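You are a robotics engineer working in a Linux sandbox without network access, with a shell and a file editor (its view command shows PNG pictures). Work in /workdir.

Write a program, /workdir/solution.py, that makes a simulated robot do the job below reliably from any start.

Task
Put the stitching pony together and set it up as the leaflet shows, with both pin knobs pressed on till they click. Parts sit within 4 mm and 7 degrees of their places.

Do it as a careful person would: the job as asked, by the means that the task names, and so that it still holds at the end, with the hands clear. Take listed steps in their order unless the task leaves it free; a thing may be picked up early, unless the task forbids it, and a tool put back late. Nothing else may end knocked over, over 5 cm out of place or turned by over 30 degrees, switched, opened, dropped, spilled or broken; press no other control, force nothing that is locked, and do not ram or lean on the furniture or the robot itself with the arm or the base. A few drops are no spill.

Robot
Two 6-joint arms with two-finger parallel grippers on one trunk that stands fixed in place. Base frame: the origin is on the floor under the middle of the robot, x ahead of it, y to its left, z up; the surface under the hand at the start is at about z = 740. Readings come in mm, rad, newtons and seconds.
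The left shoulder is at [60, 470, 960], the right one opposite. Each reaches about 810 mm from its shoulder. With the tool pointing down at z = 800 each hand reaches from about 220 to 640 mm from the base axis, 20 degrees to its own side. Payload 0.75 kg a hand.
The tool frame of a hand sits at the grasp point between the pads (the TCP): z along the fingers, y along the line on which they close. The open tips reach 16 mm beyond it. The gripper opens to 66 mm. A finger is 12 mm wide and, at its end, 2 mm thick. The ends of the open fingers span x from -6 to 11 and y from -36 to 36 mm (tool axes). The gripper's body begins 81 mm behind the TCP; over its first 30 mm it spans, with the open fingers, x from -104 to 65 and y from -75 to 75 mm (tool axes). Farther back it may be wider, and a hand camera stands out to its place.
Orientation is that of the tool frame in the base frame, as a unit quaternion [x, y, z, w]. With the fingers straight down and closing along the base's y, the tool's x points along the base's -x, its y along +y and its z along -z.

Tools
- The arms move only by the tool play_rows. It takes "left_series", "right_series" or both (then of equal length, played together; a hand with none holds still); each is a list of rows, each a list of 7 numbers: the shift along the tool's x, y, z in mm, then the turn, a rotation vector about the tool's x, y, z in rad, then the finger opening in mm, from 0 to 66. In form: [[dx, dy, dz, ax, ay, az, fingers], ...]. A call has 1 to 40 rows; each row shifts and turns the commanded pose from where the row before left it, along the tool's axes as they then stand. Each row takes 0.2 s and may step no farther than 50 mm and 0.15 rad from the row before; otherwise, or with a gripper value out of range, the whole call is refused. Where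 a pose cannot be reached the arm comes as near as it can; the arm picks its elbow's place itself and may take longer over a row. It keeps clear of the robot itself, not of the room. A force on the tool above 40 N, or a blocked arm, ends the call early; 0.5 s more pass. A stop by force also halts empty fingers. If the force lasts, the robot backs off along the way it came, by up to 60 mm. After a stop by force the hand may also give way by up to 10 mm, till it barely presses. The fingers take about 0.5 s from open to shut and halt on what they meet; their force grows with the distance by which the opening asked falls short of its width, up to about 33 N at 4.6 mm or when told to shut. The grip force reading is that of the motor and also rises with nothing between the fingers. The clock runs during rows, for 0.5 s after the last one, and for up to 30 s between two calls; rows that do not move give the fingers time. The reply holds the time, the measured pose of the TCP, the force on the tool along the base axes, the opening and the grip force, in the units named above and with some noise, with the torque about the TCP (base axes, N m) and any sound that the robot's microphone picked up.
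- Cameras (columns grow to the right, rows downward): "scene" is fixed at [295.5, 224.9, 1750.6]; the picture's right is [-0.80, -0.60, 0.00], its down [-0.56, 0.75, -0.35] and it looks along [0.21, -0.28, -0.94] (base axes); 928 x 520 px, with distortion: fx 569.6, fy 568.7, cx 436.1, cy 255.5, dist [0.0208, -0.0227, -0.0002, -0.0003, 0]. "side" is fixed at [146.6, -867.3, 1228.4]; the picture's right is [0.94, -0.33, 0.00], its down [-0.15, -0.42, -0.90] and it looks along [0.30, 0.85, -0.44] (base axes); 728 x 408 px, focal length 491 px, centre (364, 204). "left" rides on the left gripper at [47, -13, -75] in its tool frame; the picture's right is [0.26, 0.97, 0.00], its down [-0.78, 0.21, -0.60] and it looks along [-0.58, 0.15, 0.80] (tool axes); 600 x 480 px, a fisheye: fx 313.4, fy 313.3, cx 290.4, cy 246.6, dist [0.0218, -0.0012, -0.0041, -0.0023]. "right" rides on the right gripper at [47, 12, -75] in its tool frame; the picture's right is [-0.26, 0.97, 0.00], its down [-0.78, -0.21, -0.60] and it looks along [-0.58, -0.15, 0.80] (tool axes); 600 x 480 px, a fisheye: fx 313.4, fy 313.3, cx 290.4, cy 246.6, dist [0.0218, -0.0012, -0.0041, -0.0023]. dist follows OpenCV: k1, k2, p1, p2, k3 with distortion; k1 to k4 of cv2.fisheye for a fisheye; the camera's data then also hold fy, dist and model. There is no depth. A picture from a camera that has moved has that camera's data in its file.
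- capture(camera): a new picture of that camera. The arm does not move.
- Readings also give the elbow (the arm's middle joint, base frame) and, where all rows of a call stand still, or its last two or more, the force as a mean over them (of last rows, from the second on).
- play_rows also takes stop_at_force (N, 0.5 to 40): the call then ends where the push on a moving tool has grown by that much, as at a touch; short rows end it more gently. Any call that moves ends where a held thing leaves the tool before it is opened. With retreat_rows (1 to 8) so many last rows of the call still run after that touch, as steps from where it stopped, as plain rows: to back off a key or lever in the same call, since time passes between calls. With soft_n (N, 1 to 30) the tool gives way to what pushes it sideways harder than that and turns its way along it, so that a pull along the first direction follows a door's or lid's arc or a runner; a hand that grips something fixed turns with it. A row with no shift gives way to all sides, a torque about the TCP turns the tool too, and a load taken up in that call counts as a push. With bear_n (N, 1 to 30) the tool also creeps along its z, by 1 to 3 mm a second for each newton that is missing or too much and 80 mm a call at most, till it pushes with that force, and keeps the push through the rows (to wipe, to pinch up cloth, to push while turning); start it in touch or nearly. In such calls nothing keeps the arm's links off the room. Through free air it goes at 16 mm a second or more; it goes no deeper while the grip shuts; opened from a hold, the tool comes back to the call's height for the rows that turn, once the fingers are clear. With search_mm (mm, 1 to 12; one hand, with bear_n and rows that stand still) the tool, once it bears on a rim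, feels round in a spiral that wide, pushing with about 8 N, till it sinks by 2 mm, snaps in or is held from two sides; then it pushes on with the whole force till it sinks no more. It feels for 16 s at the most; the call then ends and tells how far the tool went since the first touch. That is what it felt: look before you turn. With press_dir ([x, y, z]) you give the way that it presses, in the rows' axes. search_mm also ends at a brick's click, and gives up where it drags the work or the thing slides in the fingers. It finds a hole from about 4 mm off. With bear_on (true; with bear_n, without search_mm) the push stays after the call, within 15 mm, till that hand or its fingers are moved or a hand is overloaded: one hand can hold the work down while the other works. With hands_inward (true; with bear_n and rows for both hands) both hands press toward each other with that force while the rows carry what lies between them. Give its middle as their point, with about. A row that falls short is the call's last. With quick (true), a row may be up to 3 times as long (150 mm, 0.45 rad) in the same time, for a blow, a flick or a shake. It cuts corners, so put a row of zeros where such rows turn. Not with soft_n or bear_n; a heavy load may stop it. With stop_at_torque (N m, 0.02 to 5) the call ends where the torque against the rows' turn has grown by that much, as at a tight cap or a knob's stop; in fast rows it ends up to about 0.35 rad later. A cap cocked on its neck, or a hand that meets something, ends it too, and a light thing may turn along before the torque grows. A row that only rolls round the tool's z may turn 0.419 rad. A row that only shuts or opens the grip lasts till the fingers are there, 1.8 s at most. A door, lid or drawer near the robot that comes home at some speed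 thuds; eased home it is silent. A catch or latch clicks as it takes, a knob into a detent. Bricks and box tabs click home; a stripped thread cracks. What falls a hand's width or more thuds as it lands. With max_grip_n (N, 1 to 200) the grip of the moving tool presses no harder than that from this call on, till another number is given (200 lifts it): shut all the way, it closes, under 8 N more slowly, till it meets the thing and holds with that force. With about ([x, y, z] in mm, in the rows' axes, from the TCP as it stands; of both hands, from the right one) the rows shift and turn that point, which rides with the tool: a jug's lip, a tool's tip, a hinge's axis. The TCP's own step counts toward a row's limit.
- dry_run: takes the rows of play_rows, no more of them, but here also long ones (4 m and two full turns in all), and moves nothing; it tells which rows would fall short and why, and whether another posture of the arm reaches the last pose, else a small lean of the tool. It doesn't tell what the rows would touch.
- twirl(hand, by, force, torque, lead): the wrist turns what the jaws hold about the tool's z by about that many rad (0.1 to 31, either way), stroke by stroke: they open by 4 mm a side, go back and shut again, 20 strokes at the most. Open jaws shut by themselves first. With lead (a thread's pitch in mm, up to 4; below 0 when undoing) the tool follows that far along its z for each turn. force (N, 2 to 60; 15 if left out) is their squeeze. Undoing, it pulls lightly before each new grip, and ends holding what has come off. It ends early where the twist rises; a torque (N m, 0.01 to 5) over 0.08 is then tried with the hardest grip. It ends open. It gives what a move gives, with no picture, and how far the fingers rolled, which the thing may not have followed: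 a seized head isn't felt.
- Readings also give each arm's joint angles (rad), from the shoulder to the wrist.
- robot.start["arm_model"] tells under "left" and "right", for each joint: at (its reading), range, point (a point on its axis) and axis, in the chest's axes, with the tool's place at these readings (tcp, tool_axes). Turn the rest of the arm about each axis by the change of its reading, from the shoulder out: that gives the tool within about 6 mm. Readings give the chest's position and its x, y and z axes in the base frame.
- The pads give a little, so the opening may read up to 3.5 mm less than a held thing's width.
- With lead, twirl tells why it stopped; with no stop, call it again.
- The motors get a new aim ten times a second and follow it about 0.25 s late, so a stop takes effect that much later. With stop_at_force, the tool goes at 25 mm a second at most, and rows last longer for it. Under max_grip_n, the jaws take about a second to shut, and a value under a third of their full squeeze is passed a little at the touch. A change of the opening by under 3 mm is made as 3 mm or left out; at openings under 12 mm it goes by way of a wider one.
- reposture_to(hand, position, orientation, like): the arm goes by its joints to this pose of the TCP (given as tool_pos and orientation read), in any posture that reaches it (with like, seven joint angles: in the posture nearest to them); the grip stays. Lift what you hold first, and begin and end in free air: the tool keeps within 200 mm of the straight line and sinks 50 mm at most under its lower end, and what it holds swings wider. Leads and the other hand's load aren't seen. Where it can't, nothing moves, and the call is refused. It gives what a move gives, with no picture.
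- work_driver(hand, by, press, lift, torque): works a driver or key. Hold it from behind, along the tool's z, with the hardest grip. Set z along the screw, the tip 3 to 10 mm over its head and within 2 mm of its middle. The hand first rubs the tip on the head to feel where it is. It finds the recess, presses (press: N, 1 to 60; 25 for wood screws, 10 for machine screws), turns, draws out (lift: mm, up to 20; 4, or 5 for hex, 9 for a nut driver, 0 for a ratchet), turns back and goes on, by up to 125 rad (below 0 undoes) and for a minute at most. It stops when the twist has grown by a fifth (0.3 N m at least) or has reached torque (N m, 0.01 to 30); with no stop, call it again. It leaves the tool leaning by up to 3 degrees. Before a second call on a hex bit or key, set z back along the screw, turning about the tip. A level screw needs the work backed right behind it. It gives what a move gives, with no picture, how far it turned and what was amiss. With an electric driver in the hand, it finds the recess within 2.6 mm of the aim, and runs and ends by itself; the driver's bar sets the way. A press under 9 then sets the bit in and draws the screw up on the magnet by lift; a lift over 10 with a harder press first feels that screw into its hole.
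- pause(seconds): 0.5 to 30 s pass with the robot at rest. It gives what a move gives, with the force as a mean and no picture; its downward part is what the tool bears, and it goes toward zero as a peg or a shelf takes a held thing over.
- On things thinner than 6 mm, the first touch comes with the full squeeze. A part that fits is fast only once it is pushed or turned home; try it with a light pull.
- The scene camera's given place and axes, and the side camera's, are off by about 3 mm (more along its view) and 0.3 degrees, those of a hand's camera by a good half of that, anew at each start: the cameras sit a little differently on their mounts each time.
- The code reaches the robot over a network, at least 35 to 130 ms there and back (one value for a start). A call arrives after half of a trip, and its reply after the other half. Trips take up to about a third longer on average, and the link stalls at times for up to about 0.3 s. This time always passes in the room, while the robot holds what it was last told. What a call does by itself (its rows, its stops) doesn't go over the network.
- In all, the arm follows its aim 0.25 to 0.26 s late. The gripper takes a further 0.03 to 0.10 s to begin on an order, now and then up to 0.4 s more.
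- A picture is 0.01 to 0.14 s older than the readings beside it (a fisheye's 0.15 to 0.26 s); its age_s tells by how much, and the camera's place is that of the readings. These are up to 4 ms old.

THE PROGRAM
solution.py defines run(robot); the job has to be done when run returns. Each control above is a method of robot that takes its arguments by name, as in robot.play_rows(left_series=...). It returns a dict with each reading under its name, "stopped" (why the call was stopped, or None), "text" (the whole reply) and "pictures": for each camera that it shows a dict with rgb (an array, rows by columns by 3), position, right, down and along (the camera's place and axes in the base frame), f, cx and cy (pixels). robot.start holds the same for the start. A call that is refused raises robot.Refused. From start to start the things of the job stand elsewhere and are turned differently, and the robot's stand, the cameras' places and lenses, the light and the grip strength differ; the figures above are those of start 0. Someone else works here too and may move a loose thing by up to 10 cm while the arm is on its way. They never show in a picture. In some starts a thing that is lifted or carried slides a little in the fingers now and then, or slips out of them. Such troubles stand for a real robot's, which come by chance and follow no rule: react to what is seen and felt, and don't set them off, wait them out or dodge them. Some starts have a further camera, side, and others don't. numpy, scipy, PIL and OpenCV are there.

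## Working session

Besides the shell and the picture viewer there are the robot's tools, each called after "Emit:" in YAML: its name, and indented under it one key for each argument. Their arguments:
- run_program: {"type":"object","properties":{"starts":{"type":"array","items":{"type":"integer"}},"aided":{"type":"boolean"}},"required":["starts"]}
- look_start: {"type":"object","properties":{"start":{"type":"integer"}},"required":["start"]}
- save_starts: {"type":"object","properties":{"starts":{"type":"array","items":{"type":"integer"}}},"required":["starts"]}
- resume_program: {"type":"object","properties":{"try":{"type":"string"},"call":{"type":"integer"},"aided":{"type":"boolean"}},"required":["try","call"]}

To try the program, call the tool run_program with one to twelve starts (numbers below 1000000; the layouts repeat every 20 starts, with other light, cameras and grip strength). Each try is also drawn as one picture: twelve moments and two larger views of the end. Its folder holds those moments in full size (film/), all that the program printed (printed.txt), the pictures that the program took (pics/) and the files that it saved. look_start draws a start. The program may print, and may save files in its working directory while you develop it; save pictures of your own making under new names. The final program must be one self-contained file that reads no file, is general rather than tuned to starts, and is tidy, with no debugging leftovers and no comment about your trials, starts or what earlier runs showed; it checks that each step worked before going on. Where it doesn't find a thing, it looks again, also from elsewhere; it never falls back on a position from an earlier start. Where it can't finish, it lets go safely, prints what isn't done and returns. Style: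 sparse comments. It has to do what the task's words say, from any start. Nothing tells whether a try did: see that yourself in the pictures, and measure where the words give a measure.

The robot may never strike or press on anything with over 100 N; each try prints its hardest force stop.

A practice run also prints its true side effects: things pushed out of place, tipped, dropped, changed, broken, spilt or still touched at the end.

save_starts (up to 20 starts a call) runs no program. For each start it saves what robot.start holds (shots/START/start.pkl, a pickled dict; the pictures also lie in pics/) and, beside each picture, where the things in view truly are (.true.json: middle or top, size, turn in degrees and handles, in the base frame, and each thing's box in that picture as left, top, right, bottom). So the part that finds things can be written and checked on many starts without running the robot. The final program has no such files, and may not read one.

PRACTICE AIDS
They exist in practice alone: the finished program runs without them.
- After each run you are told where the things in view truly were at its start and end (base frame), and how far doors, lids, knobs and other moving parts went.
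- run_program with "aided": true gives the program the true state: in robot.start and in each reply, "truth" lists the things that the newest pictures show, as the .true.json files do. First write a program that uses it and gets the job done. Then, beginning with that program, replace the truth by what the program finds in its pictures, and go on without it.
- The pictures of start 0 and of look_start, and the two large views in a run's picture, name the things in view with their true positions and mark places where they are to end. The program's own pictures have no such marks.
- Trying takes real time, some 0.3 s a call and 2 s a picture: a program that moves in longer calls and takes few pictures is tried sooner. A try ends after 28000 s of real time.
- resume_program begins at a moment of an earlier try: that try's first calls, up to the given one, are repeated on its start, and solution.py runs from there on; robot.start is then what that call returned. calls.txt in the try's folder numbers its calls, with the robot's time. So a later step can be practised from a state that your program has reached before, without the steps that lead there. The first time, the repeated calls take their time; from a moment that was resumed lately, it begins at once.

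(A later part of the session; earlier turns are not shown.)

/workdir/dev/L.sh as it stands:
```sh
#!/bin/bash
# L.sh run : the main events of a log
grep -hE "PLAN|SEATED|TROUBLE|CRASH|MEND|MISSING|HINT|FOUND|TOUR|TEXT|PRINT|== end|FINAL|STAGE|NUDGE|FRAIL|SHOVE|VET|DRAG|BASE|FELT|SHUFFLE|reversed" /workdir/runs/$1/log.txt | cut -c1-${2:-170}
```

Emit:
run_program:
  starts: [41,43,48,49,50,57,1000,1002]

```text
start 41: the program ran to its end; ended at 1650 s after 1251 calls; force stops 0; side effects: none; picture: runs/031_start41/film.png
truly, at the start (base frame, mm): stitching pony base middle [485.0, 5.0, 761.0], turned -90.0 degrees; spacer block middle [273.0, 44.0, 781.0], turned -3.0 degrees; pony jaw middle [257.0, 176.0, 754.0], turned 90.0 degrees; leather jaw cover middle [615.0, -276.0, 751.0], turned 101.0 degrees; pony jaw middle [663.0, 229.0, 749.0], turned -118.0 degrees; leather jaw cover middle [586.0, -133.0, 751.0], turned -118.0 degrees; draw bar middle [301.0, -146.0, 747.0], turned -75.0 degrees; leather washer middle [583.0, 32.0, 757.0], turned -40.0 degrees; wedge middle [391.0, 155.0, 768.0], turned 68.0 degrees; reel pin middle [330.0, 162.0, 785.0], turned -90.0 degrees; thread reel middle [576.0, -351.0, 764.0], turned -3.0 degrees; reel pin middle [330.0, 116.0, 785.0], turned -90.0 degrees; thread reel middle [536.0, -242.0, 764.0], turned 95.0 degrees; needle case middle [282.0, 298.0, 771.0], turned -78.0 degrees; beeswax block middle [392.0, 112.0, 752.0], turned 177.0 degrees; pin knob middle [517.0, -294.0, 749.0], turned 77.0 degrees
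truly, at the end (base frame, mm): stitching pony base middle [485.0, 5.0, 761.0], turned -90.0 degrees; spacer block middle [485.0, 5.0, 811.0], turned 90.0 degrees; pony jaw middle [485.0, -13.0, 838.0], turned -90.0 degrees; leather jaw cover middle [485.0, -4.0, 913.0], turned 90.0 degrees; pony jaw middle [485.0, 23.0, 838.0], turned 90.0 degrees; leather jaw cover middle [485.0, 15.0, 913.0], turned -90.0 degrees; draw bar middle [485.0, 3.0, 817.0], turned -89.0 degrees; leather washer middle [485.0, 44.0, 817.0], turned -89.0 degrees; wedge middle [484.0, 58.0, 822.0], turned 91.0 degrees; thread reel middle [457.0, 133.0, 788.0], turned -14.0 degrees; thread reel middle [512.0, 133.0, 788.0], turned 159.0 degrees; needle case middle [513.0, -121.0, 780.0], turned -15.0 degrees; beeswax block middle [459.0, -121.0, 769.0], turned -90.0 degrees; pin knob middle [457.0, 133.0, 825.0], turned 33.0 degrees; pin knob middle [513.0, 133.0, 825.0], turned 102.0 degrees; green mailer left front ear middle [301.0, -539.0, 741.0], turned to -0.0 degrees (shut 90.0, open 0.0)
truly, parts that move: green mailer left front ear turns from 90 (shut) to 0 (open) degrees: -0 at the start, -0 to -0 on the way, -0 at the end

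start 43: the program ran to its end; ended at 1584 s after 1218 calls; force stops 0; side effects: none; picture: runs/031_start43/film.png
truly, at the start (base frame, mm): stitching pony base middle [494.0, -2.0, 761.0], turned -91.0 degrees; spacer block middle [335.0, -43.0, 781.0], turned 111.0 degrees; pony jaw middle [286.0, 252.0, 754.0], turned 57.0 degrees; leather jaw cover middle [341.0, -306.0, 751.0], turned -76.0 degrees; pony jaw middle [519.0, 336.0, 754.0], turned -4.0 degrees; leather jaw cover middle [648.0, -322.0, 751.0], turned 136.0 degrees; draw bar middle [308.0, -166.0, 747.0], turned -90.0 degrees; leather washer middle [401.0, 60.0, 757.0], turned 155.0 degrees; wedge middle [614.0, -73.0, 768.0], turned 65.0 degrees; reel pin middle [314.0, 169.0, 785.0], turned -87.0 degrees; thread reel middle [527.0, -284.0, 764.0], turned -12.0 degrees; reel pin middle [316.0, 123.0, 785.0], turned -87.0 degrees; thread reel middle [579.0, -219.0, 764.0], turned 62.0 degrees; needle case middle [408.0, -55.0, 771.0], turned 162.0 degrees; beeswax block middle [595.0, -152.0, 752.0], turned 1.0 degrees; pin knob middle [362.0, -252.0, 749.0], turned 179.0 degrees
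truly, at the end (base frame, mm): stitching pony base middle [495.0, -1.0, 761.0], turned -91.0 degrees; spacer block middle [495.0, -1.0, 811.0], turned -91.0 degrees; pony jaw middle [495.0, 17.0, 838.0], turned 89.0 degrees; leather jaw cover middle [495.0, 8.0, 913.0], turned 89.0 degrees; pony jaw middle [495.0, -19.0, 838.0], turned -91.0 degrees; leather jaw cover middle [494.0, -11.0, 913.0], turned -91.0 degrees; draw bar middle [495.0, -3.0, 817.0], turned -90.0 degrees; leather washer middle [495.0, 37.0, 817.0], turned 90.0 degrees; wedge middle [495.0, 52.0, 822.0], turned -90.0 degrees; thread reel middle [468.0, 127.0, 788.0], turned 49.0 degrees; thread reel middle [525.0, 126.0, 788.0], turned 73.0 degrees; needle case middle [521.0, -127.0, 780.0], turned 135.0 degrees; beeswax block middle [468.0, -126.0, 769.0], turned 89.0 degrees; pin knob middle [469.0, 127.0, 825.0], turned 162.0 degrees; pin knob middle [525.0, 126.0, 825.0], turned -110.0 degrees; green mailer left front ear middle [301.0, -539.0, 741.0], turned to -0.0 degrees (shut 90.0, open 0.0)
truly, parts that move: green mailer left front ear turns from 90 (shut) to 0 (open) degrees: -0 at the start, -0 to -0 on the way, -0 at the end

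start 48: the program ran to its end; ended at 1830 s after 1344 calls; force stops 0; side effects: none; picture: runs/031_start48/film.png
truly, at the start (base frame, mm): stitching pony base middle [485.0, 5.0, 761.0], turned -90.0 degrees; spacer block middle [317.0, 230.0, 781.0], turned -42.0 degrees; pony jaw middle [609.0, 139.0, 758.0], turned 92.0 degrees; leather jaw cover middle [392.0, 14.0, 751.0], turned -1.0 degrees; pony jaw middle [510.0, 330.0, 758.0], turned -90.0 degrees; leather jaw cover middle [681.0, -269.0, 751.0], turned -110.0 degrees; draw bar middle [297.0, -153.0, 747.0], turned -112.0 degrees; leather washer middle [387.0, -60.0, 757.0], turned 21.0 degrees; wedge middle [634.0, -93.0, 768.0], turned -40.0 degrees; reel pin middle [303.0, 133.0, 785.0], turned -87.0 degrees; thread reel middle [526.0, -251.0, 764.0], turned -174.0 degrees; reel pin middle [306.0, 87.0, 785.0], turned -87.0 degrees; thread reel middle [403.0, -283.0, 764.0], turned -154.0 degrees; needle case middle [584.0, -8.0, 771.0], turned 163.0 degrees; beeswax block middle [529.0, -327.0, 752.0], turned -172.0 degrees; pin knob middle [607.0, -165.0, 749.0], turned 135.0 degrees
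truly, at the end (base frame, mm): stitching pony base middle [487.0, 5.0, 761.0], turned -90.0 degrees; spacer block middle [487.0, 5.0, 811.0], turned 90.0 degrees; pony jaw middle [487.0, -13.0, 838.0], turned -90.0 degrees; leather jaw cover middle [486.0, 15.0, 913.0], turned -90.0 degrees; pony jaw middle [487.0, 23.0, 838.0], turned 90.0 degrees; leather jaw cover middle [487.0, -5.0, 913.0], turned -90.0 degrees; draw bar middle [486.0, 4.0, 817.0], turned -89.0 degrees; leather washer middle [487.0, 44.0, 817.0], turned -89.0 degrees; wedge middle [486.0, 59.0, 822.0], turned -89.0 degrees; thread reel middle [457.0, 132.0, 788.0], turned 131.0 degrees; thread reel middle [515.0, 133.0, 788.0], turned 73.0 degrees; needle case middle [515.0, -121.0, 780.0], turned -171.0 degrees; beeswax block middle [461.0, -122.0, 769.0], turned 90.0 degrees; pin knob middle [515.0, 133.0, 825.0], turned -31.0 degrees; pin knob middle [458.0, 133.0, 825.0], turned -15.0 degrees; green mailer left front ear middle [301.0, -539.0, 741.0], turned to -0.0 degrees (shut 90.0, open 0.0)
truly, parts that move: green mailer left front ear turns from 90 (shut) to 0 (open) degrees: -0 at the start, -0 to -0 on the way, -0 at the end

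start 49: the program ran to its end; ended at 1995 s after 1495 calls; force stops 0; side effects: none; picture: runs/031_start49/film.png
truly, at the start (base frame, mm): stitching pony base middle [506.0, 71.0, 761.0], turned -89.0 degrees; spacer block middle [349.0, 268.0, 781.0], turned 73.0 degrees; pony jaw middle [629.0, 118.0, 754.0], turned 89.0 degrees; leather jaw cover middle [703.0, -326.0, 751.0], turned 169.0 degrees; pony jaw middle [713.0, 348.0, 754.0], turned -145.0 degrees; leather jaw cover middle [625.0, -194.0, 751.0], turned 153.0 degrees; draw bar middle [357.0, -268.0, 747.0], turned 101.0 degrees; leather washer middle [546.0, -232.0, 757.0], turned -7.0 degrees; wedge middle [450.0, -178.0, 768.0], turned -176.0 degrees; reel pin middle [373.0, 146.0, 785.0], turned -87.0 degrees; thread reel middle [464.0, -233.0, 764.0], turned 81.0 degrees; reel pin middle [375.0, 100.0, 785.0], turned -87.0 degrees; thread reel middle [554.0, -150.0, 764.0], turned 78.0 degrees; needle case middle [311.0, 189.0, 771.0], turned 169.0 degrees; beeswax block middle [623.0, -89.0, 752.0], turned 47.0 degrees; pin knob middle [677.0, -170.0, 749.0], turned -49.0 degrees
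truly, at the end (base frame, mm): stitching pony base middle [507.0, 71.0, 761.0], turned -89.0 degrees; spacer block middle [507.0, 72.0, 811.0], turned 91.0 degrees; pony jaw middle [507.0, 89.0, 838.0], turned 91.0 degrees; leather jaw cover middle [507.0, 61.0, 913.0], turned -89.0 degrees; pony jaw middle [507.0, 53.0, 838.0], turned -89.0 degrees; leather jaw cover middle [507.0, 81.0, 913.0], turned 91.0 degrees; draw bar middle [507.0, 70.0, 817.0], turned -90.0 degrees; leather washer middle [508.0, 110.0, 817.0], turned -89.0 degrees; wedge middle [507.0, 125.0, 822.0], turned 93.0 degrees; thread reel middle [477.0, 199.0, 788.0], turned 46.0 degrees; reel pin middle [477.0, 199.0, 787.0], turned 60.0 degrees; thread reel middle [533.0, 200.0, 788.0], turned 134.0 degrees; needle case middle [536.0, -54.0, 780.0], turned -152.0 degrees; beeswax block middle [484.0, -55.0, 769.0], turned 91.0 degrees; pin knob middle [533.0, 200.0, 825.0], turned 76.0 degrees; pin knob middle [477.0, 199.0, 825.0], turned -22.0 degrees
truly, parts that move: green mailer left front ear turns from 90 (shut) to 0 (open) degrees: -0 at the start, -0 to -0 on the way, -0 at the end

start 50: the program ran to its end; ended at 2647 s after 1941 calls; force stops 0; side effects: none; picture: runs/031_start50/film.png
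truly, at the start (base frame, mm): stitching pony base middle [600.0, 55.0, 761.0], turned 85.0 degrees; spacer block middle [362.0, 341.0, 781.0], turned 69.0 degrees; pony jaw middle [765.0, 346.0, 754.0], turned 65.0 degrees; leather jaw cover middle [599.0, -156.0, 751.0], turned -3.0 degrees; pony jaw middle [543.0, 394.0, 749.0], turned -168.0 degrees; leather jaw cover middle [323.0, -174.0, 751.0], turned 170.0 degrees; draw bar middle [384.0, -183.0, 747.0], turned -88.0 degrees; leather washer middle [472.0, 180.0, 757.0], turned -1.0 degrees; wedge middle [467.0, -244.0, 768.0], turned -51.0 degrees; reel pin middle [372.0, 252.0, 785.0], turned -93.0 degrees; thread reel middle [638.0, -279.0, 764.0], turned -158.0 degrees; reel pin middle [370.0, 207.0, 785.0], turned -93.0 degrees; thread reel middle [456.0, -66.0, 764.0], turned -113.0 degrees; needle case middle [351.0, -59.0, 771.0], turned 120.0 degrees; beeswax block middle [394.0, 15.0, 752.0], turned -36.0 degrees; pin knob middle [500.0, -201.0, 749.0], turned -76.0 degrees
truly, at the end (base frame, mm): stitching pony base middle [565.0, 66.0, 761.0], turned 86.0 degrees; spacer block middle [565.0, 66.0, 811.0], turned -94.0 degrees; pony jaw middle [564.0, 48.0, 838.0], turned -94.0 degrees; leather jaw cover middle [565.0, 56.0, 913.0], turned 86.0 degrees; pony jaw middle [566.0, 83.0, 838.0], turned 86.0 degrees; leather jaw cover middle [566.0, 75.0, 913.0], turned -94.0 degrees; draw bar middle [564.0, 67.0, 817.0], turned 86.0 degrees; leather washer middle [562.0, 27.0, 817.0], turned 86.0 degrees; wedge middle [561.0, 12.0, 823.0], turned 86.0 degrees; thread reel middle [584.0, -65.0, 788.0], turned -100.0 degrees; thread reel middle [528.0, -60.0, 788.0], turned -28.0 degrees; needle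 case middle [351.0, -59.0, 771.0], turned 120.0 degrees; beeswax block middle [394.0, 15.0, 752.0], turned -36.0 degrees; pin knob middle [528.0, -60.0, 825.0], turned 79.0 degrees; pin knob middle [583.0, -65.0, 825.0], turned 105.0 degrees; green mailer left front ear middle [351.0, -489.0, 741.0], turned to -0.0 degrees (shut 90.0, open 0.0)
truly, parts that move: green mailer left front ear turns from 90 (shut) to 0 (open) degrees: -0 at the start, -0 to -0 on the way, -0 at the end

start 57: the program ran to its end; ended at 1505 s after 995 calls; force stops 0; side effects: none; picture: runs/031_start57/film.png
truly, at the start (base frame, mm): stitching pony base middle [601.0, 87.0, 761.0], turned -88.0 degrees; spacer block middle [740.0, 359.0, 781.0], turned 40.0 degrees; pony jaw middle [497.0, 381.0, 754.0], turned 155.0 degrees; leather jaw cover middle [399.0, -243.0, 751.0], turned 7.0 degrees; pony jaw middle [634.0, 380.0, 824.0], turned 95.0 degrees; leather jaw cover middle [760.0, -293.0, 751.0], turned 167.0 degrees; draw bar middle [412.0, -89.0, 747.0], turned -85.0 degrees; leather washer middle [358.0, 87.0, 757.0], turned -117.0 degrees; wedge middle [508.0, -173.0, 768.0], turned 32.0 degrees; reel pin middle [456.0, 215.0, 785.0], turned -77.0 degrees; thread reel middle [490.0, -96.0, 764.0], turned -168.0 degrees; reel pin middle [466.0, 170.0, 785.0], turned -77.0 degrees; thread reel middle [622.0, -237.0, 764.0], turned 145.0 degrees; needle case middle [486.0, -5.0, 771.0], turned -88.0 degrees; beeswax block middle [638.0, -318.0, 752.0], turned -66.0 degrees; pin knob middle [455.0, -266.0, 749.0], turned -173.0 degrees
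truly, at the end (base frame, mm): stitching pony base middle [611.0, 61.0, 761.0], turned -87.0 degrees; spacer block middle [611.0, 61.0, 811.0], turned 93.0 degrees; pony jaw middle [612.0, 43.0, 838.0], turned -87.0 degrees; leather jaw cover middle [610.0, 71.0, 913.0], turned 93.0 degrees; pony jaw middle [610.0, 79.0, 838.0], turned 93.0 degrees; leather jaw cover middle [611.0, 51.0, 913.0], turned 93.0 degrees; draw bar middle [415.0, -105.0, 747.0], turned -99.0 degrees; leather washer middle [358.0, 87.0, 757.0], turned -117.0 degrees; wedge middle [508.0, -173.0, 768.0], turned 32.0 degrees; reel pin middle [456.0, 215.0, 785.0], turned -77.0 degrees; thread reel middle [490.0, -96.0, 764.0], turned -168.0 degrees; reel pin middle [466.0, 170.0, 785.0], turned -77.0 degrees; thread reel middle [432.0, 58.0, 764.0], turned -157.0 degrees; needle case middle [486.0, -5.0, 771.0], turned -88.0 degrees; beeswax block middle [638.0, -318.0, 752.0], turned -66.0 degrees; pin knob middle [455.0, -266.0, 749.0], turned -173.0 degrees

start 1000: the program ran to its end; ended at 1970 s after 1271 calls; force stops 0; side effects: none; picture: runs/031_start1000/film.png
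truly, at the start (base frame, mm): stitching pony base middle [535.0, -45.0, 761.0], turned -90.0 degrees; spacer block middle [531.0, 134.0, 777.0], turned -90.0 degrees; pony jaw middle [659.0, 63.0, 754.0], turned 113.0 degrees; leather jaw cover middle [644.0, -184.0, 751.0], turned -26.0 degrees; pony jaw middle [428.0, 203.0, 768.0], turned 91.0 degrees; leather jaw cover middle [663.0, -300.0, 751.0], turned -127.0 degrees; draw bar middle [362.0, -249.0, 747.0], turned -92.0 degrees; leather washer middle [600.0, -258.0, 757.0], turned -99.0 degrees; wedge middle [435.0, 63.0, 750.0], turned 66.0 degrees; reel pin middle [358.0, 89.0, 785.0], turned -97.0 degrees; thread reel middle [345.0, -429.0, 764.0], turned 180.0 degrees; reel pin middle [353.0, 44.0, 785.0], turned -97.0 degrees; thread reel middle [553.0, -346.0, 764.0], turned 63.0 degrees; needle case middle [411.0, -133.0, 771.0], turned 128.0 degrees; beeswax block middle [437.0, -196.0, 752.0], turned 84.0 degrees; pin knob middle [300.0, -152.0, 749.0], turned -7.0 degrees
truly, at the end (base frame, mm): stitching pony base middle [536.0, -46.0, 761.0], turned -90.0 degrees; spacer block middle [536.0, -45.0, 811.0], turned -90.0 degrees; pony jaw middle [536.0, -63.0, 838.0], turned -90.0 degrees; leather jaw cover middle [536.0, -36.0, 913.0], turned -90.0 degrees; pony jaw middle [536.0, -28.0, 838.0], turned 90.0 degrees; leather jaw cover middle [536.0, -55.0, 913.0], turned -90.0 degrees; draw bar middle [536.0, -47.0, 817.0], turned -91.0 degrees; leather washer middle [536.0, -7.0, 817.0], turned 90.0 degrees; wedge middle [537.0, 7.0, 822.0], turned -90.0 degrees; reel pin middle [358.0, 89.0, 785.0], turned -97.0 degrees; thread reel middle [345.0, -429.0, 764.0], turned 180.0 degrees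; reel pin middle [353.0, 44.0, 785.0], turned -97.0 degrees; thread reel middle [553.0, -346.0, 764.0], turned 63.0 degrees; needle case middle [411.0, -133.0, 771.0], turned 128.0 degrees; beeswax block middle [437.0, -196.0, 752.0], turned 84.0 degrees; pin knob middle [300.0, -152.0, 749.0], turned -7.0 degrees

start 1002: the program ran to its end; ended at 1796 s after 1206 calls; force stops 0; side effects: none; picture: runs/031_start1002/film.png
truly, at the start (base frame, mm): stitching pony base middle [542.0, 8.0, 761.0], turned -89.0 degrees; spacer block middle [549.0, 401.0, 755.0], turned -166.0 degrees; pony jaw middle [361.0, 327.0, 754.0], turned 113.0 degrees; leather jaw cover middle [582.0, -357.0, 751.0], turned -42.0 degrees; pony jaw middle [690.0, 343.0, 754.0], turned -1.0 degrees; leather jaw cover middle [662.0, -198.0, 751.0], turned 93.0 degrees; draw bar middle [362.0, -133.0, 747.0], turned -94.0 degrees; leather washer middle [312.0, 55.0, 757.0], turned 134.0 degrees; wedge middle [350.0, -10.0, 768.0], turned -4.0 degrees; reel pin middle [380.0, 212.0, 785.0], turned -90.0 degrees; thread reel middle [442.0, -204.0, 764.0], turned 96.0 degrees; reel pin middle [380.0, 166.0, 785.0], turned -90.0 degrees; thread reel middle [568.0, -231.0, 764.0], turned -111.0 degrees; needle case middle [292.0, -132.0, 771.0], turned -150.0 degrees; beeswax block middle [311.0, -55.0, 752.0], turned -86.0 degrees; pin knob middle [443.0, 53.0, 749.0], turned 149.0 degrees
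truly, at the end (base frame, mm): stitching pony base middle [542.0, 8.0, 761.0], turned -89.0 degrees; spacer block middle [549.0, 401.0, 755.0], turned -166.0 degrees; pony jaw middle [361.0, 327.0, 754.0], turned 113.0 degrees; leather jaw cover middle [582.0, -357.0, 751.0], turned -42.0 degrees; pony jaw middle [690.0, 343.0, 754.0], turned -1.0 degrees; leather jaw cover middle [662.0, -198.0, 751.0], turned 93.0 degrees; draw bar middle [359.0, -133.0, 747.0], turned -91.0 degrees; leather washer middle [312.0, 55.0, 757.0], turned 134.0 degrees; wedge middle [350.0, -10.0, 768.0], turned -4.0 degrees; thread reel middle [511.0, 135.0, 788.0], turned 58.0 degrees; thread reel middle [567.0, 137.0, 788.0], turned -23.0 degrees; needle case middle [432.0, -11.0, 771.0], turned -179.0 degrees; beeswax block middle [520.0, -118.0, 769.0], turned -89.0 degrees; pin knob middle [511.0, 135.0, 825.0], turned 177.0 degrees; pin knob middle [567.0, 136.0, 825.0], turned 141.0 degrees; green mailer front wall middle [350.0, -600.0, 741.0], turned to 0.0 degrees (shut 90.0, open 0.0)
truly, parts that move: green mailer front wall turns from 90 (shut) to 0 (open) degrees: 0 at the start, 0 to 0 on the way, 0 at the end; green mailer left front ear turns from 90 (shut) to 0 (open) degrees: -0 at the start, -0 to -0 on the way, -0 at the end
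```

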